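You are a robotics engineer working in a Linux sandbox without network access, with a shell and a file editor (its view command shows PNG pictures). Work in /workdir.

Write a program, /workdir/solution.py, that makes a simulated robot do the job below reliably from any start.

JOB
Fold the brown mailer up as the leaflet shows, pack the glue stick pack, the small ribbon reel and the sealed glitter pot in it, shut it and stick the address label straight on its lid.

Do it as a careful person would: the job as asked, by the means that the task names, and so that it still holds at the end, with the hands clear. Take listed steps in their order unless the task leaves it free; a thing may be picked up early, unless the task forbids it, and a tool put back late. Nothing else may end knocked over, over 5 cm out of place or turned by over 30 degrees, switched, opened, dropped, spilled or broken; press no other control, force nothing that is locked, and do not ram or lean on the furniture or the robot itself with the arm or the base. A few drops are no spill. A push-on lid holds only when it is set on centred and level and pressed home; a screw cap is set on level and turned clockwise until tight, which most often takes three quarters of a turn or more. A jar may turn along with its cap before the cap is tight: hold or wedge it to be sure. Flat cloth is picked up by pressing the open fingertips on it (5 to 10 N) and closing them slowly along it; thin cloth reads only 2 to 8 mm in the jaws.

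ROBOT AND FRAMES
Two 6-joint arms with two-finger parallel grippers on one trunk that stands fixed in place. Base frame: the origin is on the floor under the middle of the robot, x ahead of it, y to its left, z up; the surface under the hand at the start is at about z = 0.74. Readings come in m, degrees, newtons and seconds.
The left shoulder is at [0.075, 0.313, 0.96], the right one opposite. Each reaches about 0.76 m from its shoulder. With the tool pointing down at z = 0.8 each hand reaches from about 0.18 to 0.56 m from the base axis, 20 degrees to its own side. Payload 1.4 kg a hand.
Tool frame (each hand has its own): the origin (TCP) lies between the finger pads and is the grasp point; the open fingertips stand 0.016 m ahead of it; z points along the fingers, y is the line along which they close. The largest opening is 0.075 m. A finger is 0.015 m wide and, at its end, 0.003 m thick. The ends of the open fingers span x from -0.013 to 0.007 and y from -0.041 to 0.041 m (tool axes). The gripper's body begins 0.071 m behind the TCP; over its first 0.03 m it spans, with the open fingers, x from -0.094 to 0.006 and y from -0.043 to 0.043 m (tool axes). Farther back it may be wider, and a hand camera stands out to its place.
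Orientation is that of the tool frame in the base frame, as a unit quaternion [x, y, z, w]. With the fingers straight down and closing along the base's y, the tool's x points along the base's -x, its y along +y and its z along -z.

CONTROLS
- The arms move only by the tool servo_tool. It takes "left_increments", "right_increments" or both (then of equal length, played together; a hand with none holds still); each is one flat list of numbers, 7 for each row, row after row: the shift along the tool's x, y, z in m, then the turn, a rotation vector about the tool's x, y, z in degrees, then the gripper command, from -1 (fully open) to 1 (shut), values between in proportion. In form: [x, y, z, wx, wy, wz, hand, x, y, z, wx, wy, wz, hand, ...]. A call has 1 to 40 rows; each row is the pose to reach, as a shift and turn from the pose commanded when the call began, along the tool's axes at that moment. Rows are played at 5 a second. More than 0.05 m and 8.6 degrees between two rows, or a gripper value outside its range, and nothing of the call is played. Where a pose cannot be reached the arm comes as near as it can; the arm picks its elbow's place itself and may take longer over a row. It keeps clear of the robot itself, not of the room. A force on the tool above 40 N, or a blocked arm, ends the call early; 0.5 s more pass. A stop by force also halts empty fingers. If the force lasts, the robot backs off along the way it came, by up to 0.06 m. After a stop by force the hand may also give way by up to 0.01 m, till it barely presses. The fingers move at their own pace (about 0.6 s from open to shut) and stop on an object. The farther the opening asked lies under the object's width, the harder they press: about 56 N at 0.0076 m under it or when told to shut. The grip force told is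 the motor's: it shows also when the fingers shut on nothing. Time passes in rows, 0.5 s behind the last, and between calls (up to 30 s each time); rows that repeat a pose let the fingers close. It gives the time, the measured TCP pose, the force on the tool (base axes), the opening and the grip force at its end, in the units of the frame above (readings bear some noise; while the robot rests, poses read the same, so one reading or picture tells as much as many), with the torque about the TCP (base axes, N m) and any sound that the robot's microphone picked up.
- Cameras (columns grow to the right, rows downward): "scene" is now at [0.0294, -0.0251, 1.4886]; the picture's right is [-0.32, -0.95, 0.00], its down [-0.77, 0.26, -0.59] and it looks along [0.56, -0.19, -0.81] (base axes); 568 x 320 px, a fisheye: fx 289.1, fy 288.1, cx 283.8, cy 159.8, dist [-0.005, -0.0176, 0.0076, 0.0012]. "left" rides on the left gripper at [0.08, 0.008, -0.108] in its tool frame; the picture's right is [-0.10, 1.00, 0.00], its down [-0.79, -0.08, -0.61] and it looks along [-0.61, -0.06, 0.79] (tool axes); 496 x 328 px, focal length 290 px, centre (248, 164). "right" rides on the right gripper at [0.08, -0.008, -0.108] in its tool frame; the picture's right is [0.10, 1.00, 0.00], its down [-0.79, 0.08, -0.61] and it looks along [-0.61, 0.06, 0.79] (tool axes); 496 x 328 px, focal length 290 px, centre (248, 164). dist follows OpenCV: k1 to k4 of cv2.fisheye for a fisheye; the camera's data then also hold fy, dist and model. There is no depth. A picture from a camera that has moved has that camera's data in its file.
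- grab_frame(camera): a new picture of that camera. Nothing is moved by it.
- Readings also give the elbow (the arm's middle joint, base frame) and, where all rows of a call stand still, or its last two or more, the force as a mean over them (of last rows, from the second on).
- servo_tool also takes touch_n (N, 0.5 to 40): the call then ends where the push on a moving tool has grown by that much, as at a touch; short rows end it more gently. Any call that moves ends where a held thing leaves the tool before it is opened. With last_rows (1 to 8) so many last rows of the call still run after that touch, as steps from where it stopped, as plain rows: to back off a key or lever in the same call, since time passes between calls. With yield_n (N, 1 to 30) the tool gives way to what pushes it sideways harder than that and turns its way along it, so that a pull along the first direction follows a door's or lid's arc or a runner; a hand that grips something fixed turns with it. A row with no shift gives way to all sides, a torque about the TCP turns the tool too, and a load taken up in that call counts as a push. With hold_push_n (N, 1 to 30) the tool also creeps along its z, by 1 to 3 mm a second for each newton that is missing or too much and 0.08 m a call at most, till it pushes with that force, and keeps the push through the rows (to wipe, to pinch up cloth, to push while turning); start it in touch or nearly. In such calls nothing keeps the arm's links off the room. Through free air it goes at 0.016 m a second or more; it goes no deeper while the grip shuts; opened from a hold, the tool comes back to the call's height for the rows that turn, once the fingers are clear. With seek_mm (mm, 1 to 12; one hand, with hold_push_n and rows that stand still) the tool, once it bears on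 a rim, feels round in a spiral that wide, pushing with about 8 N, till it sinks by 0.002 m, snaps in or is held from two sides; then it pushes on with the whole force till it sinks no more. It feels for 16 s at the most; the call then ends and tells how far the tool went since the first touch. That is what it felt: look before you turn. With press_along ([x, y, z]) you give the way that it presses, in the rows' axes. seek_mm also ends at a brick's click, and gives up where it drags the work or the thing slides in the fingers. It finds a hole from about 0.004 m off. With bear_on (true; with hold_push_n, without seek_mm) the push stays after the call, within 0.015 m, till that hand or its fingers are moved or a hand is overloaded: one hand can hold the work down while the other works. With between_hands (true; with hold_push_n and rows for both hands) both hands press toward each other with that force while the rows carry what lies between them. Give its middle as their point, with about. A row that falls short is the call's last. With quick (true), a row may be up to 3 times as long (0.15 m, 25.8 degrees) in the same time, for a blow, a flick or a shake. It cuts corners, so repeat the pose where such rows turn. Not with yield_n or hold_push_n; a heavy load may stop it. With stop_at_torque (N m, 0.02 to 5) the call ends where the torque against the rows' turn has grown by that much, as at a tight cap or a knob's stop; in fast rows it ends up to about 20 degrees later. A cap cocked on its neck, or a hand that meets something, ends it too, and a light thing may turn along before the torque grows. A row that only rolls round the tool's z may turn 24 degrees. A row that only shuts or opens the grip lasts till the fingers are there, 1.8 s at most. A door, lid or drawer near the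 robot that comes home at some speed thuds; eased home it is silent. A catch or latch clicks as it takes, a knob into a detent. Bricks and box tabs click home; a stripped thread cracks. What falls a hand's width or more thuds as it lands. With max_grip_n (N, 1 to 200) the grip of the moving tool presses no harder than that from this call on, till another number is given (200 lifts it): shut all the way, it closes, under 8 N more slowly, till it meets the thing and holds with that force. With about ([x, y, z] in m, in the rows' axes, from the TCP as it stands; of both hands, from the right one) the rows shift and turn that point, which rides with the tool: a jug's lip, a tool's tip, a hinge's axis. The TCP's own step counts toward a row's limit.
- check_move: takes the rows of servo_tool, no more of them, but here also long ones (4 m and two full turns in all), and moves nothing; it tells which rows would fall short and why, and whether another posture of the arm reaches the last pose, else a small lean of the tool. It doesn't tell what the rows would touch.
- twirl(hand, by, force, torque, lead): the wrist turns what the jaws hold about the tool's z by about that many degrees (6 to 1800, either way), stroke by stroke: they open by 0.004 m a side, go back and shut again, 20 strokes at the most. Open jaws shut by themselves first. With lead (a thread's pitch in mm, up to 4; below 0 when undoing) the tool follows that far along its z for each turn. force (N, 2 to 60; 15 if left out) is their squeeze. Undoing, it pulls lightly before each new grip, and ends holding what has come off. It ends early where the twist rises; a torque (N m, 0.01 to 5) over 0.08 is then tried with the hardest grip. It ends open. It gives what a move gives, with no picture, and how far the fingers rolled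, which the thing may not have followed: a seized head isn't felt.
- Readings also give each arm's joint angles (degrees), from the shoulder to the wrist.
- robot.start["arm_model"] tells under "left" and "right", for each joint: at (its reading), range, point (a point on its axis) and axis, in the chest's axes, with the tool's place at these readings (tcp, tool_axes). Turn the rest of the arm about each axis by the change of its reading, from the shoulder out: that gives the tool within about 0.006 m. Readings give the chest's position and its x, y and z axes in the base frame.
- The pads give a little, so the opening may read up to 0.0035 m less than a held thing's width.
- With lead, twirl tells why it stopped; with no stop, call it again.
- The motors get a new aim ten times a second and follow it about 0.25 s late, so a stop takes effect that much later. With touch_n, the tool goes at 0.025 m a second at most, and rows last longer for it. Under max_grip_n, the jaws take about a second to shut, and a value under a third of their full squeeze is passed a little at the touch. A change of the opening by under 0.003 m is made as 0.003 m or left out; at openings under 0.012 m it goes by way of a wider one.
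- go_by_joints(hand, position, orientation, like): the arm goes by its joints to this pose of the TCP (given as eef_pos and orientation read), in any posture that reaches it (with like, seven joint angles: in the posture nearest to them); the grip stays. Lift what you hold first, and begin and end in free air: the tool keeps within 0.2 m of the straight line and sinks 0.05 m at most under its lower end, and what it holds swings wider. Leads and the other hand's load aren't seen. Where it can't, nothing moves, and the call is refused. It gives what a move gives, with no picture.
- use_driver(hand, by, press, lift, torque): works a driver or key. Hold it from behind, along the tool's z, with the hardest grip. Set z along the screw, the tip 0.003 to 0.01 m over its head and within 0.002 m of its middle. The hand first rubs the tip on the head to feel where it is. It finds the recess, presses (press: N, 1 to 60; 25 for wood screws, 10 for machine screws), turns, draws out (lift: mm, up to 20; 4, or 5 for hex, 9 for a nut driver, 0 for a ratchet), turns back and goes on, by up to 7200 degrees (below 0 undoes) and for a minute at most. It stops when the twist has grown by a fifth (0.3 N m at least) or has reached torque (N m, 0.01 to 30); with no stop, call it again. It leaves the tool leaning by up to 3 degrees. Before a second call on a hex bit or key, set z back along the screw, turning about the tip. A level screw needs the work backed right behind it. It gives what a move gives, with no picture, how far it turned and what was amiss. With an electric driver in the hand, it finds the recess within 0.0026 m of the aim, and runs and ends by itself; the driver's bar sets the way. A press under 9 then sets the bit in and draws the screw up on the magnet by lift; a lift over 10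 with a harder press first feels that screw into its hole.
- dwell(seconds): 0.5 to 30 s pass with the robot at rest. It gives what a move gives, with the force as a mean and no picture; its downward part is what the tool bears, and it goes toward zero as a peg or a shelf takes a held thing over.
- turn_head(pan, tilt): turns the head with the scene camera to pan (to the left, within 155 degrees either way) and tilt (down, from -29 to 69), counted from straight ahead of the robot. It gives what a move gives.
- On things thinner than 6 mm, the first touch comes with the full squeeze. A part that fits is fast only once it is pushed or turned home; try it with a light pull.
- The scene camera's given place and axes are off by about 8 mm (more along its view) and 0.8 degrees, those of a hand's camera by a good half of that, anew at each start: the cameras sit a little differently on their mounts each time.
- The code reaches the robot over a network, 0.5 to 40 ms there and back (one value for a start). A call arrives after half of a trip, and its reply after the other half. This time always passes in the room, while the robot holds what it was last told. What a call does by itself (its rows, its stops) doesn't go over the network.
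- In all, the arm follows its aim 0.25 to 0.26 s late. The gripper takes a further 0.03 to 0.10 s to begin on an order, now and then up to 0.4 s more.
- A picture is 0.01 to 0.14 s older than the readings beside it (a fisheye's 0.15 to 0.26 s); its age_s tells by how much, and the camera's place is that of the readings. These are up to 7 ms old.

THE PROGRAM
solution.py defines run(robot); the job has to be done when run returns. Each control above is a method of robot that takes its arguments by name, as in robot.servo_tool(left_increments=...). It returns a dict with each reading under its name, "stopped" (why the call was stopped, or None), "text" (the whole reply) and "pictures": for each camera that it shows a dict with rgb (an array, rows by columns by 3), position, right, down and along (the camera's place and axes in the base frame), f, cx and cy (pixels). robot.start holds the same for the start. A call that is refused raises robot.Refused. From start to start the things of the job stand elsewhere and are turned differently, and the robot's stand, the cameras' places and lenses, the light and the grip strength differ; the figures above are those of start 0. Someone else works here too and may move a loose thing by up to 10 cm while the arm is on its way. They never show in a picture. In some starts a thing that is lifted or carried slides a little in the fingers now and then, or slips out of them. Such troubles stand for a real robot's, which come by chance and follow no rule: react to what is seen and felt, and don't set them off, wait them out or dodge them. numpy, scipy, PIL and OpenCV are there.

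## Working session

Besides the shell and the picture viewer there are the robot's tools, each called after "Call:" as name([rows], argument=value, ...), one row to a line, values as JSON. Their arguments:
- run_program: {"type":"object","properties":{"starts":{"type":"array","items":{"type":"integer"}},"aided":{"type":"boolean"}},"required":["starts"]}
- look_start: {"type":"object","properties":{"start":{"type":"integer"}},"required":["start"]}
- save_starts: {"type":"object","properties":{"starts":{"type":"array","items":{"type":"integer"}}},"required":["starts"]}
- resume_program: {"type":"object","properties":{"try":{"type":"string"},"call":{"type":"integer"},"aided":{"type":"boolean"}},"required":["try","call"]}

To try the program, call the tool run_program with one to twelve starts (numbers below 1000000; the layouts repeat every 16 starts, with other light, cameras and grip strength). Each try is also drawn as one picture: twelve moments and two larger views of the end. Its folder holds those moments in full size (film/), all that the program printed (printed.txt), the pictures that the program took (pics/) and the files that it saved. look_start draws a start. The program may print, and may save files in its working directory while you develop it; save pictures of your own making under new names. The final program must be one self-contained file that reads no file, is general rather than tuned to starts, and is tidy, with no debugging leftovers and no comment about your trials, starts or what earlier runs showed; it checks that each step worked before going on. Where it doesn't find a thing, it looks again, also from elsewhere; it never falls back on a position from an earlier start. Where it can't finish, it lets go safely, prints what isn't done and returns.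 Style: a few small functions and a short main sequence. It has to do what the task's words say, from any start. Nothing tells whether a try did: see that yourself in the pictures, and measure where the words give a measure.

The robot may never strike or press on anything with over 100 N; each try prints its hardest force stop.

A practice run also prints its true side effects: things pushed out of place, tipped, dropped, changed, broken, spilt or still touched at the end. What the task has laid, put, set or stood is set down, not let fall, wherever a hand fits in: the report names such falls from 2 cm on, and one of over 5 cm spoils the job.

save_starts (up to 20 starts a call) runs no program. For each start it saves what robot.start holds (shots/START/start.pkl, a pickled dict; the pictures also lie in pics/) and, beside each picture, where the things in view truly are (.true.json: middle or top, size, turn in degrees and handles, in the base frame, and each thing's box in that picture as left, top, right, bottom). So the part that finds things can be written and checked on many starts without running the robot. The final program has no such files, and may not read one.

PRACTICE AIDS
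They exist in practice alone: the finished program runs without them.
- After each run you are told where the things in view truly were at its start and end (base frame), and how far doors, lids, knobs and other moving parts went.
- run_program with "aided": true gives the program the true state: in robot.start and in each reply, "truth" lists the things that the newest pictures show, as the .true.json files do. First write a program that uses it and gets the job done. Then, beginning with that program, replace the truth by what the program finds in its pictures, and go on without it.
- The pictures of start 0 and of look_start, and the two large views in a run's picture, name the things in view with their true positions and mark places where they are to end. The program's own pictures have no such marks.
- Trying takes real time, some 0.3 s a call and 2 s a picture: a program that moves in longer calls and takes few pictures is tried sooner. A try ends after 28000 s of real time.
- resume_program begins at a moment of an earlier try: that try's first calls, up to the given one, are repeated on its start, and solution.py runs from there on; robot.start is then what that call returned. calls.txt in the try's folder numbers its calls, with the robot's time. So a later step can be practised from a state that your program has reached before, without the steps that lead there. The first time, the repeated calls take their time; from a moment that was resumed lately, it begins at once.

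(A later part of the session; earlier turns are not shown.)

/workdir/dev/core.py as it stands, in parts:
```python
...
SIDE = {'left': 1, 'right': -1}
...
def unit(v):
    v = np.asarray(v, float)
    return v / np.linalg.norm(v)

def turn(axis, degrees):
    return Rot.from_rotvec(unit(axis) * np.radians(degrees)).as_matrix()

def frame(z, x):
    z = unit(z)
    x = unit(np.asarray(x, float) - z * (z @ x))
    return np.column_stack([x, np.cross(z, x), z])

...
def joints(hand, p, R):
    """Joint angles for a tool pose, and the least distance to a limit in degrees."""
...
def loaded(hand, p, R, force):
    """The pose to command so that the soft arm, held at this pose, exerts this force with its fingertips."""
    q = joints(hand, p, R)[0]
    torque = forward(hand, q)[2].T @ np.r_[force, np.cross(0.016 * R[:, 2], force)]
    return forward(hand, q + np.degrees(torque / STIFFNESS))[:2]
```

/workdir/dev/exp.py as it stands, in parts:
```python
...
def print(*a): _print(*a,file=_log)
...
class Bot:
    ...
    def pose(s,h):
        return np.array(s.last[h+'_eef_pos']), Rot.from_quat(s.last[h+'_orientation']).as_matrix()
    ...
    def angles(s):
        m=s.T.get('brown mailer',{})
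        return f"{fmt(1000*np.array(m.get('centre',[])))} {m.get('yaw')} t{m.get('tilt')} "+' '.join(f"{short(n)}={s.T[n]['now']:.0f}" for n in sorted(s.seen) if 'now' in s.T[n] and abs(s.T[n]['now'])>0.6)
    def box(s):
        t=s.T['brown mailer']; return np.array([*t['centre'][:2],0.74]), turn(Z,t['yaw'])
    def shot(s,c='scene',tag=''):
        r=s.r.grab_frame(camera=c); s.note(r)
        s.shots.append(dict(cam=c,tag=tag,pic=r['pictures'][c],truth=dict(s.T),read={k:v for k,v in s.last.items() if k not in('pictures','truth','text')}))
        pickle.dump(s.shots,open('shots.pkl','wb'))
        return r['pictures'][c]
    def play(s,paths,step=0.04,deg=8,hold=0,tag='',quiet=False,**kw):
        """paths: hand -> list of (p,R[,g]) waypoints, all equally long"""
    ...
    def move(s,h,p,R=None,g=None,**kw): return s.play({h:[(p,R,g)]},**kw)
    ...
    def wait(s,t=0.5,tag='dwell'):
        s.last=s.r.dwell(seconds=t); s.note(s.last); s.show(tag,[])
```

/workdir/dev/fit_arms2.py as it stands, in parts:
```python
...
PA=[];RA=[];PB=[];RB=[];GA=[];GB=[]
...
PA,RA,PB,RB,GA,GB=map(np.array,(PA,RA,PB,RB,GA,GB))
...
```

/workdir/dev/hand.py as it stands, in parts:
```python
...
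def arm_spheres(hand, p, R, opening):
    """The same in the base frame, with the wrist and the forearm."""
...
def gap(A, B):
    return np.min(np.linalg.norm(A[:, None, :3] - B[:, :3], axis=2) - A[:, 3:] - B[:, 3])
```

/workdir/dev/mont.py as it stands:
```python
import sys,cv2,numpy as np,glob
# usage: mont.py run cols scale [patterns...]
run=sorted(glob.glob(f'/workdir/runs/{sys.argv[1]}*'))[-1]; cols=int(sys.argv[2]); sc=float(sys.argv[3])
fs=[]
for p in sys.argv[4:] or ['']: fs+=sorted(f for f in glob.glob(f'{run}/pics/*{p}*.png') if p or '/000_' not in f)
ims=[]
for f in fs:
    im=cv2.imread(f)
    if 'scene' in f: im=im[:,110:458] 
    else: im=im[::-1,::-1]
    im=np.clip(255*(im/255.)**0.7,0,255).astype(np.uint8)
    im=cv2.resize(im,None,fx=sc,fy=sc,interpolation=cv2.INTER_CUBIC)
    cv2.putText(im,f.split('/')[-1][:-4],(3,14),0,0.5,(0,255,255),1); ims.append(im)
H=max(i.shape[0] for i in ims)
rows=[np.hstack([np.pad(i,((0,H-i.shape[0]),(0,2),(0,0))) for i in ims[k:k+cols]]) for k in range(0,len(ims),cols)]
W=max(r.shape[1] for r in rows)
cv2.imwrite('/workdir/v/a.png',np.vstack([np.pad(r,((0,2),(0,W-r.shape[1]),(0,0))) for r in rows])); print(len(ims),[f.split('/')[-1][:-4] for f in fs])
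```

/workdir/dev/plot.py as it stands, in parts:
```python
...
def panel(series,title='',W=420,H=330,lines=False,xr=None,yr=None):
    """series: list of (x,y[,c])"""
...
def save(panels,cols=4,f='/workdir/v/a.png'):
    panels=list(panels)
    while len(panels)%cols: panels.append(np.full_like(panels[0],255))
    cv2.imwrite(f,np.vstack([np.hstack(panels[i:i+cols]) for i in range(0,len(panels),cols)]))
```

```bash
cd /workdir; cat > dev/fit_arms3.py <<'EOF'
exec(open('dev/fit_arms2.py').read().split('def res')[0])
def chain(hand,p,R):
    q=joints(hand,p,R)[0]; out = turn(Z, -SIDE[hand] * q[0]); upper = turn(Y, q[1]); fore = turn(Y, q[1] + q[2] - 90)
    elbow = [0.06, 0.3 * SIDE[hand], 0.96] + out @ (0.02 * X + upper @ (0.264 * Z)); wrist = elbow + out @ fore @ [0.245, 0, 0.06]
    return [elbow,wrist,p+R@[-0.044,0,-0.1663],p+R@[-0.044,0,-0.1],p+R@[-0.044,0,-0.05],p,p+R@[0.08,0,-0.11]]
CA=np.array([chain('left',p,R) for p,R in zip(PA,RA)]); CB=np.array([chain('right',p,R) for p,R in zip(PB,RB)])
Dm=np.linalg.norm(CA[:,:,None]-CB[:,None],axis=3)*1000
print('elbow j4 j5 m100 m50 tcp cam')
for pc in (0,10,50): print(np.percentile(Dm,pc,axis=0).round())
P=[panel([(Dm[:,2,2],Dm[:,a,b])],f'j5j5 vs {a}{b}') for a,b in ((1,1),(1,2),(2,1),(4,4))]
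d=CB[:,2]-CA[:,2]
P+=[panel([(d[:,0],d[:,1],d[:,2])],'dj5 xy'),panel([(d[:,2],d[:,1],d[:,0])],'dj5 zy')]
d=CB[:,1]-CA[:,1]
P+=[panel([(d[:,0],d[:,1],d[:,2])],'dj4 xy'),panel([(d[:,2],d[:,1],d[:,0])],'dj4 zy')]
save(P)
EOF
python3 dev/fit_arms3.py
```

```text
elbow j4 j5 m100 m50 tcp cam
[[334. 115. 150. 187. 215. 261. 169.]
 [212. 121. 126. 127. 136. 176.  73.]
 [216. 118. 123.  94.  78. 110.  37.]
 [231. 113.  96.  59.  41.  56.  27.]
 [253. 113.  88.  51.  33.  19.  24.]
 [307. 152.  92.  61.  19.  11.  40.]
 [230.  79.  38.   5.  20.  39.  14.]]
[[393. 261. 278. 304. 326. 359. 279.]
 [308. 142. 147. 158. 179. 221. 166.]
 [329. 142. 132. 123. 125. 160. 110.]
 [350. 153. 117.  97.  87. 107.  90.]
 [368. 174. 120.  84.  70.  72.  94.]
 [407. 214. 154. 104.  71.  59. 104.]
 [327. 135.  87.  67.  85. 117.  99.]]
[[422. 342. 365. 392. 416. 439. 394.]
 [373. 164. 172. 200. 230. 278. 261.]
 [396. 170. 145. 150. 173. 214. 225.]
 [415. 188. 144. 122. 126. 161. 195.]
 [436. 216. 158. 121. 106. 125. 185.]
 [466. 259. 196. 147. 122. 110. 194.]
 [441. 260. 229. 201. 197. 207. 209.]]
```

View /workdir/v/a.png

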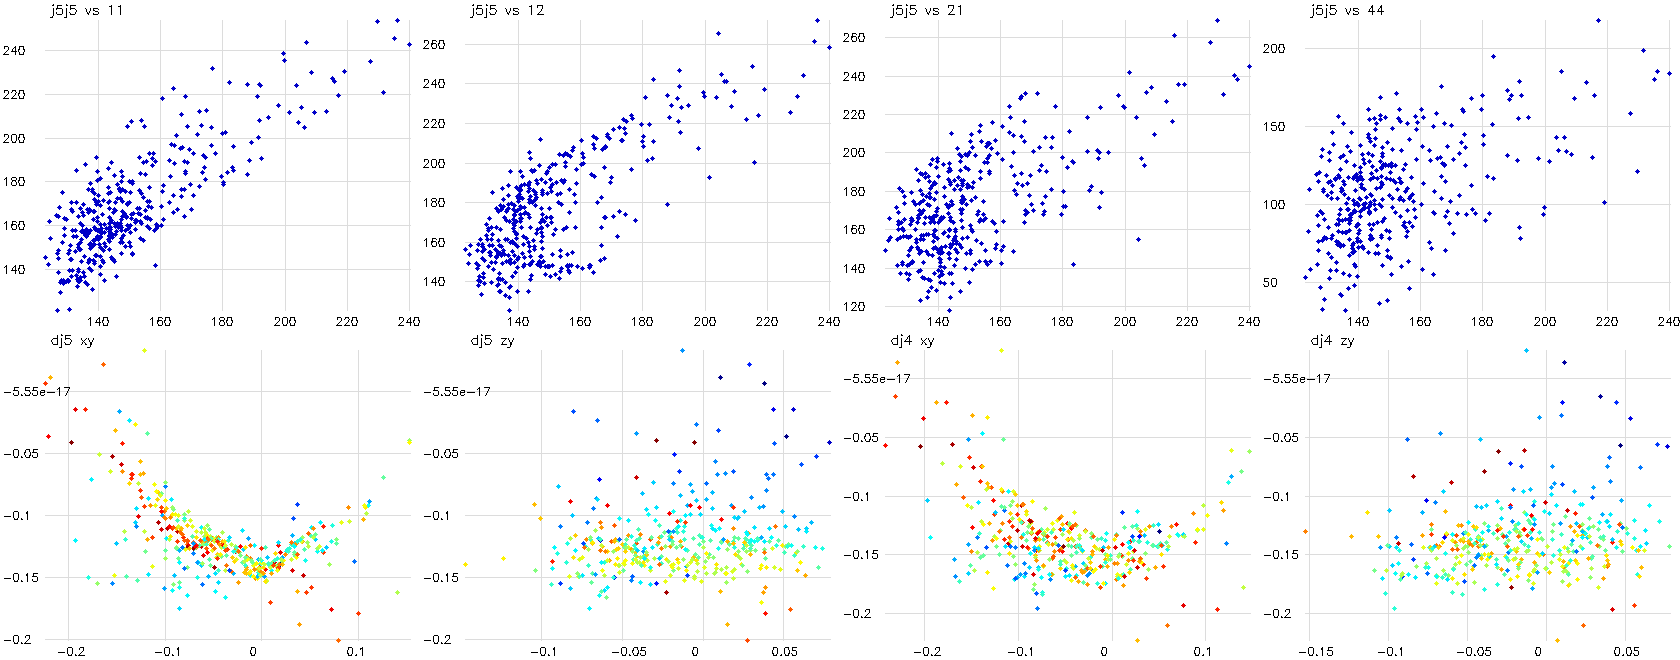

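```bash
cd /workdir
python3 - <<'EOF'
import json,glob,numpy as np
from collections import defaultdict
A=defaultdict(lambda: defaultdict(list))
for f in glob.glob('/workdir/shots/*/pics/*.true.json'):
    T={t['name']:t for t in json.load(open(f))['things']}
    if 'brown mailer' not in T: continue
    m=T['brown mailer']
    ax=[t for n,t in T.items() if 'axis' in t]
    a=np.radians(m['yaw']); R=np.array([[np.cos(a),np.sin(a)],[-np.sin(a),np.cos(a)]])
    for t in ax:
        n=t['name'][13:]; s=-1 if 'left' in n else 1; n=n.replace('left ','').replace('right ','')
        for k in ('centre','pivot','handles'):
            if k in t: A[n][k].append((R@(np.ravel(t[k])[:2]-m['centre'][:2]))*[s,1])
for n in A: print(n,{k:(np.mean(v,0)*1000).round(1).tolist() for k,v in A[n].items()})
EOF
cat > dev/box.py <<'EOF'

TABLE = 0.74

def mirrored(half):
    return half + [(-u, v) for u, v in half[::-1]]

def mailer_panels():
    """Each panel's parent, a point of its crease, the way it points and its outline, flat, in mm (u to the right, v to the lid)."""
    panels = {
        'base': (None, (0, 0), (0, 0), mirrored([(88.5, -51.5), (88.5, 51.5)])),
        'front': ('base', (0, -51.5), (0, -1), mirrored([(85, -51.5), (85, -104.5), (11, -104.5), (8, -97), (0, -93.5)])),
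        'back': ('base', (0, 51.5), (0, 1), mirrored([(85, 51.5), (85, 104.5)])),
        'lid': ('back', (0, 104.5), (0, 1), mirrored([(77, 104.5), (77, 205.5)])),
        'flap': ('lid', (0, 205.5), (0, 1), mirrored([(74, 205.5), (74, 237), (69, 249), (57, 254)]))}
    right = {
        'front ear': ('front', (85, -78), [(85, -54.5), (129, -54.5), (129, -87), (106, -101.5), (85, -101.5)]),
        'back ear': ('back', (85, 78), [(85, 54.5), (129, 54.5), (129, 87), (106, 101.5), (85, 101.5)]),
        'outer': ('base', (88.5, 0), [(88.5, -51.5), (141.5, -51.5), (141.5, 51.5), (88.5, 51.5)]),
        'top': ('outer', (141.5, 0), [(141.5, -48.5), (148, -48.5), (148, 48.5), (141.5, 48.5)]),
        'inner': ('top', (148, 0), [(148, -48.5), (197, -48.5), (197, 48.5), (148, 48.5)]),
        'wing': ('lid', (77, 155), [(77, 107), (90, 110), (106, 122), (118, 137), (124, 148), (124, 181), (77, 199)])}
    for hand, s in SIDE.items():
        for name, (parent, (u, v), outline) in right.items():
            panels[f'{hand} {name}'] = (f'{hand} {parent}' if parent in right else parent, (-s * u, v), (-s, 0), [(-s * a, b) for a, b in outline])
    return {name: (parent, np.r_[at, 1.5] / 1000, np.r_[way, 0.], np.array([(u, v, 1.5) for u, v in outline]) / 1000)
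            for name, (parent, at, way, outline) in panels.items()}

PANELS = mailer_panels()

def fold(origin, axes, angles):
    """For each panel the turn and the shift that take its flat coordinates to the base frame."""
    placed = {'base': (axes, origin)}
    for name, (parent, at, way, _) in PANELS.items():
        if parent:
            R, p = placed[parent]
            bent = R @ turn(np.cross(way, Z), angles.get(name, 0))
            placed[name] = (bent, p + R @ at - bent @ at)
    return placed
EOF
cat > dev/plan.py <<'EOF'
for f in ('core','hand','box','cam','plot'): exec(open(f'/workdir/dev/{f}.py').read())
import itertools
np.set_printoptions(precision=3,suppress=True,linewidth=200)
def sind(a): return np.sin(np.radians(a))
def cosd(a): return np.cos(np.radians(a))
def tip(q,R): return np.asarray(q)-0.016*R[:,2]
def _grid(poly):
    lo,hi=poly.min(0),poly.max(0); G=np.array([(u,v) for u in np.arange(lo[0],hi[0],0.006) for v in np.arange(lo[1],hi[1],0.006)])
    c=poly[:,:2].astype(np.float32); G=G[[cv2.pointPolygonTest(c,(float(u),float(v)),False)>=0 for u,v in G]]
    E=np.vstack([np.linspace(a,b,int(np.linalg.norm(a-b)/0.004)+2) for a,b in zip(poly,np.roll(poly,1,0))])
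    return np.vstack([np.c_[G,np.full(len(G),0.0015)],E])
GRID={n:_grid(v[3]) for n,v in PANELS.items()}
def gaps(h,p,R,opening,placed=None,other=None,skip=()):
    S=arm_spheres(h,p,R,opening); g={'joint':joints(h,p,R)[1]}
    g['stand']=1000*np.min(np.hypot(np.maximum(S[:,0]-0.15,0),np.maximum(S[:,2]-0.85,0))-S[:,3])-15
    body=np.r_[6:16,22:len(S)]
    g['table']=1000*np.min(S[body,2]-S[body,3]-TABLE)
    if other is not None:
        g['hands']=1000*gap(S,other)-10
        if len(S)>52 and len(other)>52: g['wrists']=1000*min(gap(S[52:],other),gap(S,other[52:]),gap(S[46:47],other[46:47])-0.03)-60
    for n,(Q,t) in (placed or {}).items():
        if n in skip: continue
        P=GRID[n]@Q.T+t; g[n]=1000*(np.min(np.linalg.norm(S[:,None,:3]-P,axis=2)-S[:,3:])-0.0015)
    return g
def worst(gs,k=4):
    m={}
    for g in gs:
        for n,v in g.items(): m[n]=min(m.get(n,1e9),v)
    return sorted(((round(float(v)),n) for n,v in m.items()))[:k]
def tool(B,lu,lv,az):
    """tool leaning toward +u by lu and +v by lv degrees; camera toward az (deg from u, ccw)"""
    return B@frame(-np.array([np.tan(np.radians(lu)),np.tan(np.radians(lv)),1]),[cosd(az),sind(az),0])
def draw(placed,spheres,views=((-60,25),(0,0),(-90,0),(-90,89)),c=(0.38,0,0.84),sc=900):
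    out=[]
    for az,el in views:
        f=-np.array([cosd(el)*sind(az),cosd(el)*cosd(az),sind(el)]); r=unit(np.cross(f,Z)); d=np.cross(f,r); im=np.full((400,420,3),255,np.uint8)
        px=lambda P:(np.c_[(P-c)@r,(P-c)@d]*sc+[210,200]).astype(np.int32)
        for n,(Q,t) in placed.items(): cv2.polylines(im,[px(PANELS[n][3]@Q.T+t)],True,(20,90,160),1,cv2.LINE_AA)
        for S,col in zip(spheres,((200,0,0),(0,150,0),(0,0,200),(120,120,120))):
            for q,s in zip(px(S[:,:3]),S[:,3]): cv2.circle(im,tuple(int(v) for v in q),max(1,int(s*sc)),col,1,cv2.LINE_AA)
        out.append(im)
    return out
EOF
cat > dev/p1.py <<'EOF'
exec(open('/workdir/dev/plan.py').read())
res=[]
for yaw in (-90,-110,-125):
 for x0 in (0.38,):
  o=np.array([x0,0,TABLE]); B=turn(Z,yaw); U,V=B[:,0],B[:,1]
  for (blu,blv,baz),(alu,aaz) in itertools.product([(30,0,0),(40,0,0),(40,-10,0),(30,0,180),(15,0,180),(30,10,0)],[(0,0),(0,180),(-15,180),(-15,0)]):
    RB=tool(B,blu,blv,baz); pB=tip(o+B@[-0.015,0.08,0.003],RB)
    if joints('right',pB,RB)[0] is None: continue
    cB=loaded('right',pB,RB,-20*Z); gs=[]
    for a in (0,25,50):
        K=turn(U,-a); hp=o+0.0515*V; pl=fold(hp+K@(o-hp),K@B,{'back':a,'front':6})
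        Q,t=pl['front']; RA=tool(B,alu,-6,aaz); pA=tip(Q@[-0.03,-0.1045,0]+t,RA)+0.015*V
        cA=loaded('left',pA,RA,8*(K@V))
        gs+=[gaps('left',pA,RA,0.03,pl,arm_spheres('right',pB,RB,0),('front',)),gaps('right',pB,RB,0,pl,None,('back',))]
        gs+=[{k+'*':v for k,v in gaps('left',*cA,0.03,None,arm_spheres('right',*cB,0)).items() if k in('wrists','joint','stand')},{'Bjoint*':joints('right',*cB)[1]}]
    res.append((worst(gs),yaw,x0,(blu,blv,baz),(alu,aaz)))
for yaw in (-90,-110,-125):
    for r in sorted([r for r in res if r[1]==yaw],key=lambda r:[-v[0] for v in r[0]])[:4]: print(r)
EOF
python3 dev/p1.py
```

```text
lid wing {'centre': [95.9, 155.3], 'pivot': [76.8, 152.9], 'handles': [112.8, 166.0]}
back ear {'centre': [107.2, 76.6], 'pivot': [84.9, 78.7], 'handles': [124.4, 72.8]}
inner wall {'centre': [173.9, 0.1], 'pivot': [148.0, 0.2], 'handles': [192.2, 0.1]}
wall top {'centre': [145.0, 0.2], 'pivot': [141.4, 0.1]}
outer wall {'centre': [114.9, -0.0], 'pivot': [88.4, -0.0]}
tuck flap {'centre': [-0.8, 227.1], 'pivot': [-0.6, 203.9], 'handles': [-0.7, 242.1]}
lid {'centre': [-0.5, 154.4], 'pivot': [-0.3, 104.6]}
back wall {'centre': [-0.1, 78.0], 'pivot': [-0.2, 51.6]}
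front ear {'centre': [107.3, -76.6], 'pivot': [85.0, -78.7], 'handles': [124.3, -72.8]}
front wall {'centre': [0.4, -77.9], 'pivot': [0.1, -51.7]}
([(0, 'Bjoint*'), (0, 'joint'), (6, 'table'), (14, 'right outer')], -90, 0.38, (30, 0, 180), (-15, 180))
([(-14, 'joint*'), (-12, 'joint'), (0, 'Bjoint*'), (6, 'table')], -90, 0.38, (30, 0, 180), (-15, 0))
([(-14, 'joint*'), (-12, 'joint'), (-5, 'wrists*'), (-2, 'Bjoint*')], -90, 0.38, (15, 0, 180), (-15, 0))
([(-14, 'joint*'), (-12, 'joint'), (-10, 'wrists*'), (-5, 'wrists')], -90, 0.38, (40, 0, 0), (-15, 0))
([(16, 'joint*'), (16, 'table'), (17, 'wrists*'), (18, 'joint')], -110, 0.38, (40, 0, 0), (-15, 0))
([(11, 'wrists*'), (16, 'joint*'), (16, 'table'), (18, 'joint')], -110, 0.38, (30, 10, 0), (-15, 0))
([(3, 'wrists'), (9, 'wrists*'), (16, 'joint*'), (16, 'table')], -110, 0.38, (40, -10, 0), (-15, 0))
([(-6, 'wrists*'), (1, 'wrists'), (16, 'joint*'), (16, 'table')], -110, 0.38, (30, 0, 0), (-15, 0))
([(16, 'table'), (19, 'base'), (19, 'lid'), (22, 'left front ear')], -125, 0.38, (40, 0, 0), (-15, 0))
([(16, 'table'), (18, 'lid'), (19, 'base'), (22, 'left front ear')], -125, 0.38, (30, 10, 0), (-15, 0))
([(16, 'table'), (18, 'hands'), (19, 'base'), (19, 'wrists')], -125, 0.38, (40, -10, 0), (-15, 0))
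([(12, 'wrists*'), (14, 'wrists'), (16, 'table'), (19, 'base')], -125, 0.38, (30, 0, 0), (-15, 0))
```

```bash
cd /workdir; sed -i 's/205\.5/204/g; s/(74, 237), (69, 249), (57, 254)/(74, 235), (69, 247), (57, 252)/' dev/box.py
cat > mk.sh <<'EOF'
#!/bin/bash
cd /workdir; cat dev/core.py dev/hand.py dev/box.py dev/exp.py dev/prim.py "$@" > solution.py
EOF
cat > dev/prim.py <<'EOF'
def tool(B,lu,lv,az):
    return B@frame(-np.array([np.tan(np.radians(lu)),np.tan(np.radians(lv)),1]),[cosd(az),sind(az),0])
def G(opening): return 1-opening/0.0375
def press(b,h,q,R,N=20,via=0.08):
    b.play({h:[(tip(q+via*Z,R),R,1),(tip(q+0.012*Z,R),R)]},quiet=True)
    b.move(h,*loaded(h,tip(q+0.003*Z,R),R,-N*Z),tag='press',step=0.012)
def unpress(b,h,q,R,up=0.08):
    b.move(h,tip(q+0.005*Z,R),R,quiet=True,step=0.02); b.move(h,tip(q+up*Z,R),R,quiet=True)
def edge_lift(b,h,hinge,inward,L,R,N,T,angles,opening=0.03):
    f=-R[:,1] if R[:,1]@inward>0 else R[:,1]
    at=lambda q: tip(q,R)-opening/2*f
    E=lambda d,w: hinge-(L+d)*inward+w*Z
    b.play({h:[(at(E(0.012,0.06)),R,G(opening)),(at(E(0.012,0.01)),R)]},quiet=True)
    b.move(h,at(E(0.012,-0.006)),quiet=True,step=0.005)
    z=(b.pose(h)[0]+0.016*R[:,2]+opening/2*f)[2]-TABLE; print('z',z)
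    b.move(h,at(E(0.012,z)),quiet=True)
    b.move(h,at(E(-0.005,z-0.001)),tag='slide',step=0.003)
    b.move(h,*loaded(h,at(E(0,z)),R,N*inward-1*Z),tag='push',step=0.01)
    e=lambda a: cosd(a)*inward-sind(a)*Z
    for a in angles:
        b.move(h,*loaded(h,at(hinge+z*Z-L*e(a)),R,N*e(a)+T*min(1,a/20)*e(a-90)),tag=f'a{a}',step=0.012)
    b.move(h,at(hinge+z*Z-(L+0.002)*e(a-15)),R,tag='ease',step=0.012)
    b.move(h,at(hinge+z*Z-(L+0.02)*e(a-15)),R,tag='off')
EOF
cat > dev/e16.py <<'EOF'
def run(robot):
    b=Bot(robot)
    robot.turn_head(pan=0,tilt=62); b.shot()
    o,B=b.box(); U,V=B[:,0],B[:,1]
    P=lambda u,v,w: o+B@[u,v,w]
    RB=tool(B,40,0,0); q=P(-0.02,0.08,0)
    RA=tool(B,0,-6,0)
    b.play({'right':[(tip(q+0.12*Z,RB),RB,1)],'left':[(tip(P(-0.035,-0.12,0.12),RA),RA,0)]},quiet=True)
    press(b,'right',q,RB,20)
    edge_lift(b,'left',P(-0.035,0.0515,0),V,0.156,RA,8,2,(5,10,20,30,40,50))
    b.shot(); b.shot('left')
    k=b.T['brown mailer back wall']['now']
    hinge=P(0,0.0515,0.0015)+0.103*(-cosd(k)*V+sind(k)*Z)
    def jaws(hinge,a,r=0.008):
        R=tool(B,0,0,0); R=turn(U,90-a)@R
        return tip(hinge-0.04*U-r*R[:,2],R),R
    p,R=jaws(hinge,55)
    b.play({'left':[(p-0.07*R[:,2],R,-1),(p,R)]},tag='around'); b.shot('left')
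    b.move('left',None,None,1,hold=2,tag='grip'); print(b.last['left_grip_width'])
    unpress(b,'right',q,RB); b.move('right',tip(P(0.17,0.1,0.15),RB),RB,quiet=True)
    hinge=P(0,-0.0515,0.0015)
    b.move('left',*jaws(hinge,55),tag='flat',step=0.015)
    for a,back in ((70,50),(90,68),(105,82),(120,95)):
        b.move('left',*jaws(hinge-0.002*Z,a),tag=f'f{a}')
        b.move('left',*jaws(hinge,back),tag=f'b{back}')
        b.move('left',None,None,G(0.025),hold=2,tag='open')
        b.move('left',None,None,1,hold=2,quiet=True)
    b.shot()
    b.move('left',None,None,G(0.025),hold=2,tag='open')
    p,R=b.cmd['left']; b.move('left',p-0.07*R[:,2],R,tag='out'); b.shot('left'); b.shot('right')
EOF
./mk.sh dev/e16.py
```

```text
(no output)
```

Call:
run_program(starts=[9], aided=true)

```text
start 9: the program ran to its end; ended at 56 s after 48 calls; force stops 0; side effects: none; picture: runs/019_start9/film.png
truly, at the start (base frame, m): brown mailer middle [0.428, 0.02, 0.741], turned -122.0 degrees; glue stick pack middle [0.567, 0.437, 0.757], turned -169.0 degrees; brown mailer inside top [0.431, 0.018, 0.743], turned -122.0 degrees; small ribbon reel middle [0.495, 0.286, 0.764], turned 36.0 degrees; sealed glitter pot middle [0.448, 0.405, 0.765], turned 146.0 degrees; address label middle [0.488, -0.289, 0.815], turned -122.0 degrees; label feeder middle [0.527, -0.314, 0.777], turned -122.0 degrees; brown mailer right inner wall middle [0.336, -0.128, 0.741], turned to -0.0 degrees (shut 90.0, open 0.0); brown mailer right wall top middle [0.351, -0.103, 0.741], turned to -0.0 degrees (shut 90.0, open 0.0); order parts board middle [0.49, 0.346, 0.746], turned -90.0 degrees; brown mailer right back ear middle [0.436, -0.112, 0.741], turned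 to 0.0 degrees (shut 90.0, open 0.0); brown mailer right outer wall middle [0.367, -0.078, 0.741], turned to -0.0 degrees (shut 90.0, open 0.0); brown mailer right lid wing middle [0.509, -0.144, 0.741], turned to 0.0 degrees (shut 90.0, open 0.0); brown mailer right front ear middle [0.306, -0.031, 0.741], turned to -0.0 degrees (shut 90.0, open 0.0)
truly, at the end (base frame, m): brown mailer middle [0.434, 0.015, 0.742], turned -123.0 degrees; glue stick pack middle [0.567, 0.437, 0.757], turned -169.0 degrees; brown mailer inside top [0.438, 0.012, 0.743], turned -123.0 degrees; small ribbon reel middle [0.495, 0.286, 0.764], turned 36.0 degrees; address label middle [0.488, -0.289, 0.815], turned -122.0 degrees; brown mailer front wall middle [0.369, 0.056, 0.742], turned to 0.2 degrees (shut 90.0, open 0.0); brown mailer left front ear middle [0.428, 0.146, 0.742], turned to 0.0 degrees (shut 90.0, open 0.0); brown mailer left outer wall middle [0.496, 0.111, 0.742], turned to 0.2 degrees (shut 90.0, open 0.0); brown mailer left wall top middle [0.512, 0.137, 0.742], turned to -0.0 degrees (shut 90.0, open 0.0); brown mailer back wall middle [0.5, -0.027, 0.747], turned to 11.2 degrees (shut 90.0, open 0.0); brown mailer left back ear middle [0.556, 0.064, 0.746], turned to 0.2 degrees (shut 90.0, open 0.0); brown mailer left inner wall middle [0.528, 0.161, 0.742], turned to -0.0 degrees (shut 90.0, open 0.0); brown mailer right front ear middle [0.312, -0.034, 0.742], turned to 0.0 degrees (shut 90.0, open 0.0); brown mailer right back ear middle [0.441, -0.117, 0.746], turned to 0.3 degrees (shut 90.0, open 0.0); brown mailer right lid wing middle [0.512, -0.149, 0.761], turned to 0.1 degrees (shut 90.0, open 0.0); brown mailer right outer wall middle [0.372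, -0.082, 0.742], turned to 0.2 degrees (shut 90.0, open 0.0)
truly, parts that move: brown mailer right inner wall turns from 90 (shut) to 0 (open) degrees: -0 at the start, -0 to -0 on the way, -0 at the end; brown mailer right wall top turns from 90 (shut) to 0 (open) degrees: -0 at the start, -0 to -0 on the way, -0 at the end; brown mailer right back ear turns from 90 (shut) to 0 (open) degrees: 0 at the start, 0 to 0.3 on the way, 0.3 at the end; brown mailer right outer wall turns from 90 (shut) to 0 (open) degrees: -0 at the start, -0 to 3.8 on the way, 0.2 at the end; brown mailer right lid wing turns from 90 (shut) to 0 (open) degrees: 0 at the start, 0 to 0.1 on the way, 0.1 at the end; brown mailer right front ear turns from 90 (shut) to 0 (open) degrees: -0 at the start, -0 to -0 on the way, 0 at the end; brown mailer back wall turns from 90 (shut) to 0 (open) degrees: -0 at the start, -0 to 46.9 on the way, 11.2 at the end; brown mailer front wall turns from 90 (shut) to 0 (open) degrees: 0 at the start, -1.2 to 6.2 on the way, 0.2 at the end
```

```bash
cd /workdir; cut -c1-190 runs/019*/log.txt; python3 dev/mont.py 019 3 1
```

```text
[press] r: (2 70 -7) e(-83 37 82) F(6 -3 26) | (428 20 742) -122.0 t0 
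z -0.0022802772749070943
[slide] l: (-33 -91 -1) e(1 -6 1) F(1 -1 -0) | (428 20 742) -122.0 t0 
[push] l: (-34 -87 0) e(7 -62 -25) F(-1 -4 1) | (428 20 742) -122.0 t0 
[a5] l: (-35 -87 12) e(6 -63 -28) F(-1 -5 -1) | (428 20 745) -122.0 t4 back=4
[a10] l: (-34 -87 25) e(5 -62 -28) F(0 -6 -1) | (429 20 749) -122.0 t8 back=8 front=3 Louter=1 Router=1
[a20] l: (-34 -81 51) e(6 -60 -26) F(0 -6 -1) | (430 19 757) -122.0 t17 back=17 front=6 Louter=2 Router=2
[a30] l: (-34 -74 75) e(6 -54 -20) F(0 -10 1) | (433 17 765) -122.0 t27 back=27 front=6 Louter=3 Router=3
[a40] l: (-34 -63 100) e(7 -44 -10) F(-0 -10 2) | (438 14 773) -122.0 t38 back=38 front=6 Louter=3 Router=4
[a50] l: (-35 -52 117) e(6 -38 -3) F(-0 -8 5) | (443 11 779) -122.0 t47 back=47 front=6 Louter=3 Router=4
[ease] l: (-34 -65 88) e(0 0 -2) F(-0 -2 -0) | (430 19 755) -122.0 t15 back=15 front=1 Louter=3 Router=3
[off] l: (-34 -78 98) e(1 2 -2) F(0 2 -0) | (430 19 755) -122.0 t15 back=15 front=1 Louter=3 Router=3
[around] l: (-40 -70 22) e(-0 -15 -12) F(-0 -6 2) | (429 20 743) -122.0 t2 back=2 front=-1 Louter=1 Router=1
[grip] l: (-41 -58 29) e(-2 -2 -5) F(-0 -0 0) | (431 19 749) -122.0 t8 back=8 front=-1 Louter=1 Router=1
0.0
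[flat] l: (-40 -55 8) e(-1 3 0) F(-1 1 1) | (430 20 742) -122.0 t0 back=10 front=-1 Louter=1 Router=1
[f70] l: (-40 -55 8) e(-1 0 1) F(0 -3 0) | (430 20 742) -122.0 t0 back=10 front=-1 Louter=1 Router=1
[b50] l: (-39 -55 10) e(-0 3 3) F(-1 1 1) | (430 20 742) -122.0 t0 back=10 front=-1 Louter=1 Router=1
[open] l: (-39 -57 10) e(1 2 2) F(-1 0 0) | (430 20 742) -122.0 t0 back=10 front=-1 Louter=1 Router=1
[f90] l: (-40 -54 9) e(-1 -1 1) F(-1 2 -1) | (430 20 742) -122.0 t0 back=10 front=-1 Louter=1 Router=1
[b68] l: (-39 -56 7) e(0 1 -1) F(0 2 -0) | (430 20 742) -122.0 t0 back=10 front=-1 Louter=1 Router=1
[open] l: (-38 -57 7) e(1 -1 -2) F(-1 0 -1) | (430 20 742) -122.0 t0 back=10 front=-1 Louter=1 Router=1
[f105] l: (-40 -53 9) e(-1 -2 2) F(1 -3 -0) | (430 20 742) -122.0 t0 back=10 front=-1 Louter=1 Router=1
[b82] l: (-39 -53 8) e(-0 1 -1) F(-0 3 -1) | (430 20 741) -122.0 t0 back=10 Louter=1 Router=1
[open] l: (-39 -55 8) e(0 -1 -2) F(1 0 0) | (430 20 741) -122.0 t0 back=10 Louter=1 Router=1
!! margin left -16.6
   >> left hand out of reach, approached as far as the arm can: row 5 (row 5: joint 4 at its end (1 is at the shoulder); short by 0.003 m and 6.0 degrees)
[f120] l: (-38 -45 13) e(0 0 0) F(-0 0 0) | (430 20 741) -122.0 t0 back=10 Louter=1 Router=1
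[b95] l: (-39 -51 3) e(1 -0 -6) F(0 5 -1) | (428 20 741) -122.0 t0 back=10 Louter=1 Router=1
[open] l: (-38 -62 4) e(2 -7 -5) F(0 -0 1) | (431 18 741) -122.0 t0 back=11
[open] l: (-39 -66 4) e(1 -7 -5) F(-0 0 1) | (434 15 741) -123.0 t0 back=11
[out] l: (-41 -59 68) e(-1 -5 -11) F(1 -1 -1) | (434 15 742) -123.0 t0 back=11
7 ['002_scene', '022_scene', '023_left', '025_left', '052_scene', '055_left', '056_right']
```

View /workdir/v/a.png

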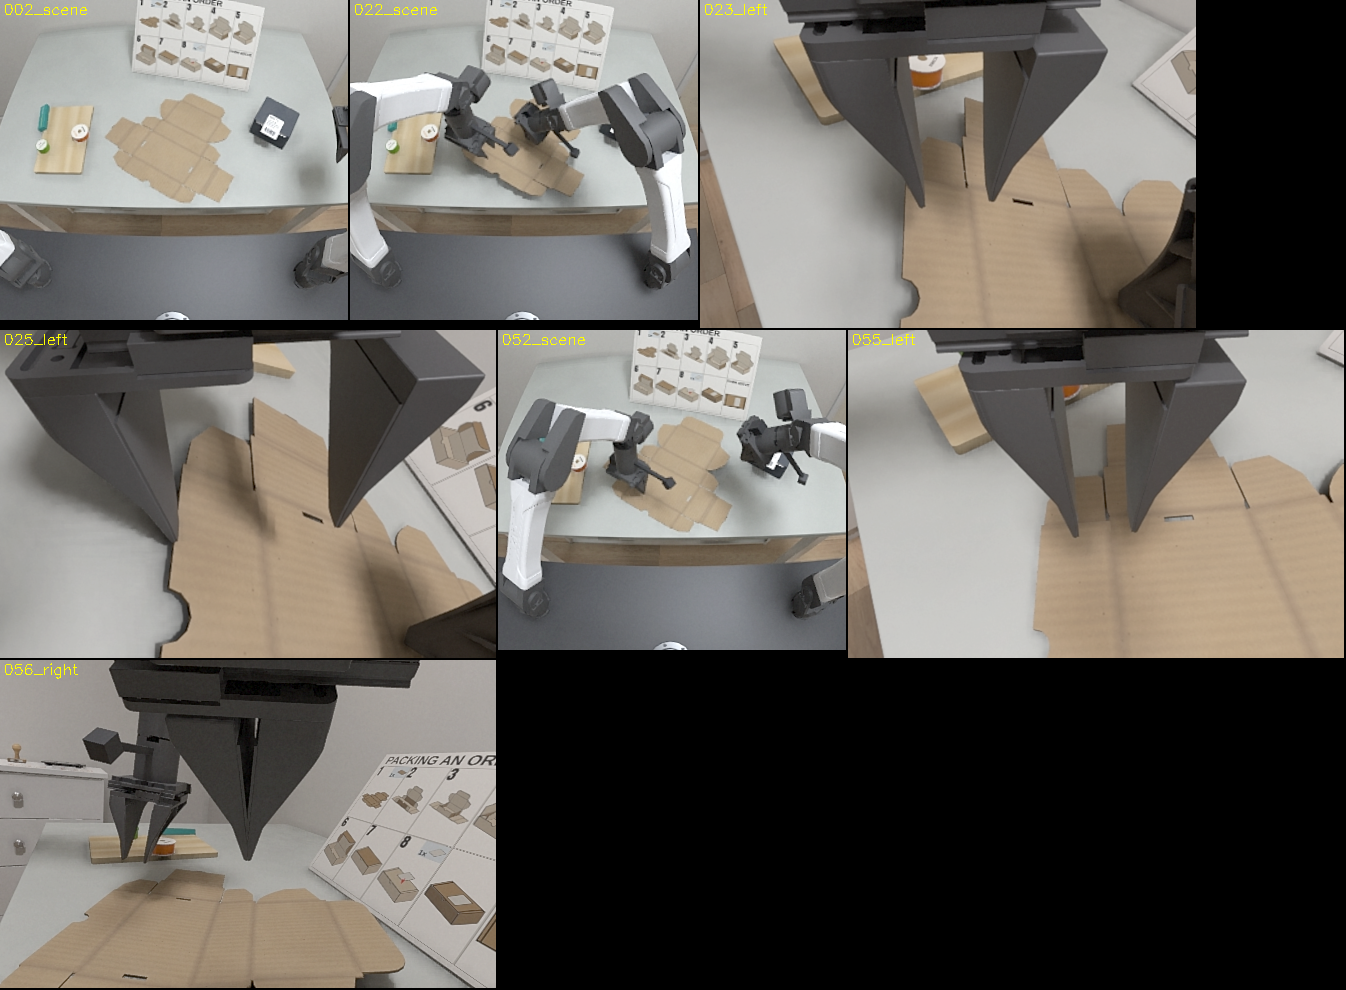

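```bash
cd /workdir; python3 - <<'EOF'
s=open('dev/prim.py').read()
s=s.replace("""    b.move(h,at(hinge+z*Z-(L+0.002)*e(a-15)),R,tag='ease',step=0.012)
    b.move(h,at(hinge+z*Z-(L+0.02)*e(a-15)),R,tag='off')
""","""    for d in (8,16,24):
        b.move(h,*loaded(h,at(hinge+z*Z-L*e(a-d)),R,N*(1-d/40)*e(a-d)+T*(1-d/20)*e(a-d-90)),tag=f'ease{a-d}',step=0.012)
    b.move(h,at(hinge+z*Z-(L+0.002)*e(a-d)),R,tag='ease',step=0.012)
    b.move(h,at(hinge+z*Z-(L+0.02)*e(a-d)),R,tag='off')
""")
open('dev/prim.py','w').write(s)
EOF
cat > dev/e16.py <<'EOF'
def run(robot):
    b=Bot(robot)
    robot.turn_head(pan=0,tilt=62); b.shot()
    o,B=b.box(); U,V=B[:,0],B[:,1]
    P=lambda u,v,w: o+B@[u,v,w]
    RB=tool(B,40,0,0); q=P(-0.035,0.088,0)
    RA=tool(B,0,-6,0)
    b.play({'right':[(tip(q+0.12*Z,RB),RB,1)],'left':[(tip(P(-0.035,-0.12,0.12),RA),RA,0)]},quiet=True)
    press(b,'right',q,RB,17)
    edge_lift(b,'left',P(-0.035,0.0515,0),V,0.156,RA,8,2,(10,20,30,40,50,60))
    b.wait(5)
    k=b.T['brown mailer back wall']['now']
    hinge=P(0,0.0515,0.0015)+0.103*(-cosd(k)*V+sind(k)*Z)
    def jaws(hinge,a,r=0.008,B=B):
        R=tool(B,0,0,0); R=turn(B[:,0],90-a)@R
        return tip(hinge-0.04*B[:,0]-r*R[:,2],R),R
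    p,R=jaws(hinge,k+22)
    b.play({'left':[(p-0.07*R[:,2],R,-1),(p,R)]},tag='around'); b.shot('left')
    b.move('left',None,None,1,hold=2,tag='grip'); print(b.last['left_grip_width'])
    unpress(b,'right',q,RB); b.move('right',tip(P(0.17,0.1,0.15),RB),RB,quiet=True)
    hinge=P(0,-0.0515,0.0015)
    b.move('left',*jaws(hinge,k+22),tag='flat',step=0.015)
    B2=turn(Z,-100); hinge=np.array([0.30,0.03,0.7415])
    b.move('left',*jaws(hinge+0.002*Z,k+22,B=B2),tag='moved',step=0.02)
    for a,back in ((70,48),(90,66),(105,80),(120,92)):
        b.move('left',*jaws(hinge-0.002*Z,a,B=B2),tag=f'f{a}')
        b.move('left',*jaws(hinge,back,B=B2),tag=f'b{back}')
        b.move('left',None,None,G(0.03),hold=2,tag='open')
        if a==120: b.wait(10)
        b.move('left',None,None,1,hold=2,quiet=True)
    b.shot()
    b.move('left',None,None,G(0.025),hold=2,tag='open')
    p,R=b.cmd['left']; b.move('left',p-0.07*R[:,2],R,tag='out'); b.shot('left'); b.shot('right')
EOF
./mk.sh dev/e16.py
```

```text
(no output)
```

Call:
run_program(starts=[9], aided=true)

```text
start 9: the program ran to its end; ended at 76 s after 52 calls; force stops 0; side effects: none; picture: runs/020_start9/film.png
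truly, at the start (base frame, m): brown mailer middle [0.428, 0.02, 0.741], turned -122.0 degrees; glue stick pack middle [0.567, 0.437, 0.757], turned -169.0 degrees; brown mailer inside top [0.431, 0.018, 0.743], turned -122.0 degrees; small ribbon reel middle [0.495, 0.286, 0.764], turned 36.0 degrees; sealed glitter pot middle [0.448, 0.405, 0.765], turned 146.0 degrees; address label middle [0.488, -0.289, 0.815], turned -122.0 degrees; label feeder middle [0.527, -0.314, 0.777], turned -122.0 degrees; brown mailer right inner wall middle [0.336, -0.128, 0.741], turned to -0.0 degrees (shut 90.0, open 0.0); brown mailer right wall top middle [0.351, -0.103, 0.741], turned to -0.0 degrees (shut 90.0, open 0.0); order parts board middle [0.49, 0.346, 0.746], turned -90.0 degrees; brown mailer right back ear middle [0.436, -0.112, 0.741], turned to 0.0 degrees (shut 90.0, open 0.0); brown mailer right outer wall middle [0.367, -0.078, 0.741], turned to -0.0 degrees (shut 90.0, open 0.0); brown mailer right lid wing middle [0.509, -0.144, 0.741], turned to 0.0 degrees (shut 90.0, open 0.0); brown mailer right front ear middle [0.306, -0.031, 0.741], turned to -0.0 degrees (shut 90.0, open 0.0)
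truly, at the end (base frame, m): brown mailer middle [0.344, 0.027, 0.743], turned -105.0 degrees; glue stick pack middle [0.567, 0.437, 0.757], turned -169.0 degrees; brown mailer inside top [0.348, 0.026, 0.744], turned -105.0 degrees; small ribbon reel middle [0.495, 0.286, 0.764], turned 36.0 degrees; sealed glitter pot middle [0.448, 0.405, 0.765], turned 146.0 degrees; address label middle [0.488, -0.289, 0.815], turned -122.0 degrees; brown mailer front wall middle [0.274, 0.045, 0.759], turned to 33.0 degrees (shut 90.0, open 0.0); brown mailer left front ear middle [0.302, 0.149, 0.759], turned to 1.3 degrees (shut 90.0, open 0.0); brown mailer left outer wall middle [0.373, 0.138, 0.743], turned to 0.6 degrees (shut 90.0, open 0.0); brown mailer left wall top middle [0.381, 0.167, 0.743], turned to -0.0 degrees (shut 90.0, open 0.0); brown mailer right front ear middle [0.248, -0.059, 0.758], turned to 0.3 degrees (shut 90.0, open 0.0); brown mailer right lid wing middle [0.467, -0.104, 0.77], turned to 0.0 degrees (shut 90.0, open 0.0); brown mailer left inner wall middle [0.388, 0.195, 0.744], turned to -0.0 degrees (shut 90.0, open 0.0); brown mailer right back ear middle [0.391, -0.096, 0.749], turned to 0.1 degrees (shut 90.0, open 0.0); brown mailer back wall middle [0.419, 0.008, 0.749], turned to 17.7 degrees (shut 90.0, open 0.0); brown mailer right outer wall middle [0.316, -0.084, 0.743], turned to 0.1 degrees (shut 90.0, open 0.0)
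truly, parts that move: brown mailer right inner wall turns from 90 (shut) to 0 (open) degrees: -0 at the start, -0 to -0 on the way, -0 at the end; brown mailer right wall top turns from 90 (shut) to 0 (open) degrees: -0 at the start, -0.1 to -0 on the way, -0.1 at the end; brown mailer right back ear turns from 90 (shut) to 0 (open) degrees: 0 at the start, 0 to 0.1 on the way, 0.1 at the end; brown mailer right outer wall turns from 90 (shut) to 0 (open) degrees: -0 at the start, -0 to 2.4 on the way, 0.1 at the end; brown mailer right lid wing turns from 90 (shut) to 0 (open) degrees: 0 at the start, 0 to 0.1 on the way, 0 at the end; brown mailer right front ear turns from 90 (shut) to 0 (open) degrees: -0 at the start, -0 to 0.3 on the way, 0.3 at the end; brown mailer back wall turns from 90 (shut) to 0 (open) degrees: -0 at the start, -0 to 54.8 on the way, 17.7 at the end; brown mailer front wall turns from 90 (shut) to 0 (open) degrees: 0 at the start, 0 to 91.2 on the way, 33 at the end
```

```bash
cd /workdir; cut -c1-150 runs/020*/log.txt
```

```text
[press] r: (-16 80 -6) e(-71 31 76) F(6 -2 20) | (428 20 742) -122.0 t0 
z -0.0021802772749071053
[slide] l: (-34 -91 -1) e(1 -6 1) F(1 -1 -0) | (428 20 742) -122.0 t0 
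[push] l: (-34 -87 -0) e(7 -62 -25) F(-0 -6 0) | (428 20 742) -122.0 t0 
[a10] l: (-34 -87 25) e(5 -59 -28) F(-0 -7 -1) | (432 19 749) -122.0 t8 back=8 front=3 Louter=1
[a20] l: (-34 -82 50) e(4 -58 -28) F(1 -7 0) | (433 19 756) -122.0 t16 back=16 front=6 Louter=2
[a30] l: (-34 -75 74) e(5 -52 -21) F(1 -8 -0) | (436 17 764) -122.0 t26 back=26 front=6 Louter=2 Router=2
[a40] l: (-34 -63 100) e(5 -42 -9) F(0 -10 2) | (441 14 773) -122.0 t38 back=38 front=6 Louter=2 Router=2
[a50] l: (-35 -52 118) e(4 -35 -3) F(0 -9 4) | (446 11 779) -122.0 t47 back=47 front=6 Louter=2 Router=2
[a60] l: (-35 -40 131) e(3 -31 4) F(1 -10 6) | (451 8 784) -122.0 t55 back=55 front=6 Louter=2 Router=2
[ease52] l: (-35 -53 117) e(2 -29 -3) F(-2 -1 5) | (446 11 779) -122.0 t47 back=46 front=5 Louter=2 Router=2
[ease44] l: (-34 -64 103) e(2 -22 -5) F(-0 -2 3) | (443 13 775) -122.0 t40 back=40 front=4 Louter=2 Router=2
[ease36] l: (-34 -57 89) e(1 -3 -2) F(-0 2 -1) | (435 18 759) -122.0 t20 back=20 front=1 Louter=2 Router=2
[ease] l: (-33 -69 90) e(0 -0 -2) F(1 -2 -1) | (435 18 759) -122.0 t20 back=20 front=1 Louter=2 Router=2
[off] l: (-32 -81 101) e(1 2 -2) F(-0 3 -1) | (435 18 759) -122.0 t20 back=20 front=1 Louter=2 Router=2
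[dwell] | (435 18 759) -122.0 t20 back=20 front=1 Louter=3 Router=2
[around] l: (-39 -58 40) e(-1 -0 -2) F(1 -2 1) | (435 18 759) -122.0 t20 back=20 front=1 Louter=3
[grip] l: (-38 -57 42) e(0 2 -1) F(-1 -4 3) | (436 17 762) -122.0 t23 back=23 front=15 Louter=3
0.002
[flat] l: (-39 -61 27) e(-2 17 19) F(-1 -0 3) | (448 11 755) -122.0 t15 back=22 front=19 Louter=2 Router=1
!! margin left -5.5
   >> left hand out of reach, approached as far as the arm can: row 6 (row 6: joint 6 at its end (1 is at the shoulder); short by 0.015 m and 3.0 degr
[moved] l: (-39 -62 27) e(0 0 0) F(-0 1 1) | (382 9 760) -102.0 t14 back=22 front=21 Louter=5
!! margin left -3.1
   >> left hand out of reach, approached as far as the arm can: row 2 (row 2: joint 6 at its end (1 is at the shoulder); short by 0.004 m and 3.0 degr
[f70] l: (-40 -61 21) e(0 0 0) F(1 -1 2) | (377 11 754) -102.0 t9 back=22 front=36 Lbackear=2 Louter=4
!! margin left -5.8
   >> left hand out of reach, approached as far as the arm can: row 1 (row 1: joint 6 at its end (1 is at the shoulder); short by 0.026 m and 3.0 degr
[b48] l: (-40 -62 19) e(0 0 0) F(0 1 2) | (376 12 754) -102.0 t8 back=22 front=36 Lbackear=2 Louter=4
[open] l: (-44 -75 9) e(-5 -11 -10) F(0 0 1) | (378 13 745) -102.0 t4 back=20 front=13 Lbackear=1 Louter=1
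!! margin left -0.5
[f90] l: (-45 -62 25) e(4 30 18) F(-5 -4 19) | (393 9 741) -97.0 t0 back=20 front=80 Lbackear=1 Louter=1
!! margin left -3.9
   >> left hand out of reach, approached as far as the arm can: row 2 (row 2: joint 6 at its end (1 is at the shoulder); short by 0.004 m and 7.0 degr
[b66] l: (-45 -64 23) e(0 0 0) F(-2 -2 16) | (393 9 741) -97.0 t0 back=20 front=71 Lbackear=1 Louter=1
[open] l: (-47 -88 1) e(-9 -26 -22) F(-1 2 4) | (389 15 749) -98.0 t8 back=19 front=24 Lbackear=1 Louter=1
[f105] l: (-48 -62 32) e(5 34 25) F(-6 3 29) | (400 4 742) -97.0 t0 back=17 front=91 Lbackear=1 Louter=1
!! margin left -0.9
   >> left hand out of reach, approached as far as the arm can: row 4 (row 4: joint 6 at its end (1 is at the shoulder); short by 0.003 m and 3.0 degr
[b80] l: (-49 -72 27) e(0 0 0) F(-4 -1 23) | (400 3 742) -97.0 t0 back=17 front=72 Lbackear=1 Louter=1
[open] l: (-49 -90 -2) e(-7 -35 -29) F(-0 2 7) | (382 13 763) -97.0 t25 front=28 Louter=1
[f120] l: (-48 -106 8) e(-2 -21 1) F(-3 11 22) | (388 12 765) -97.0 t26 front=26 Lfrontear=1 Louter=1
[b92] l: (-49 -108 0) e(-3 -20 -10) F(-4 6 19) | (388 12 765) -97.0 t26 front=26 Lfrontear=1 Louter=1
[open] l: (-49 -122 2) e(-2 -32 -7) F(-4 2 22) | (389 12 765) -97.0 t26 front=26 Lfrontear=1 Louter=1
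[dwell] | (389 12 765) -97.0 t26 front=26 Lfrontear=1 Louter=1
[open] l: (-49 -120 2) e(-2 -30 -8) F(-3 2 21) | (389 12 765) -97.0 t27 back=19 front=26 Lbackear=1 Lfrontear=1 Louter=1
[out] l: (-45 -111 42) e(-13 -61 -38) F(0 -0 -1) | (345 27 743) -105.0 t2 back=18 front=33 Lbackear=1 Lfrontear=1
```

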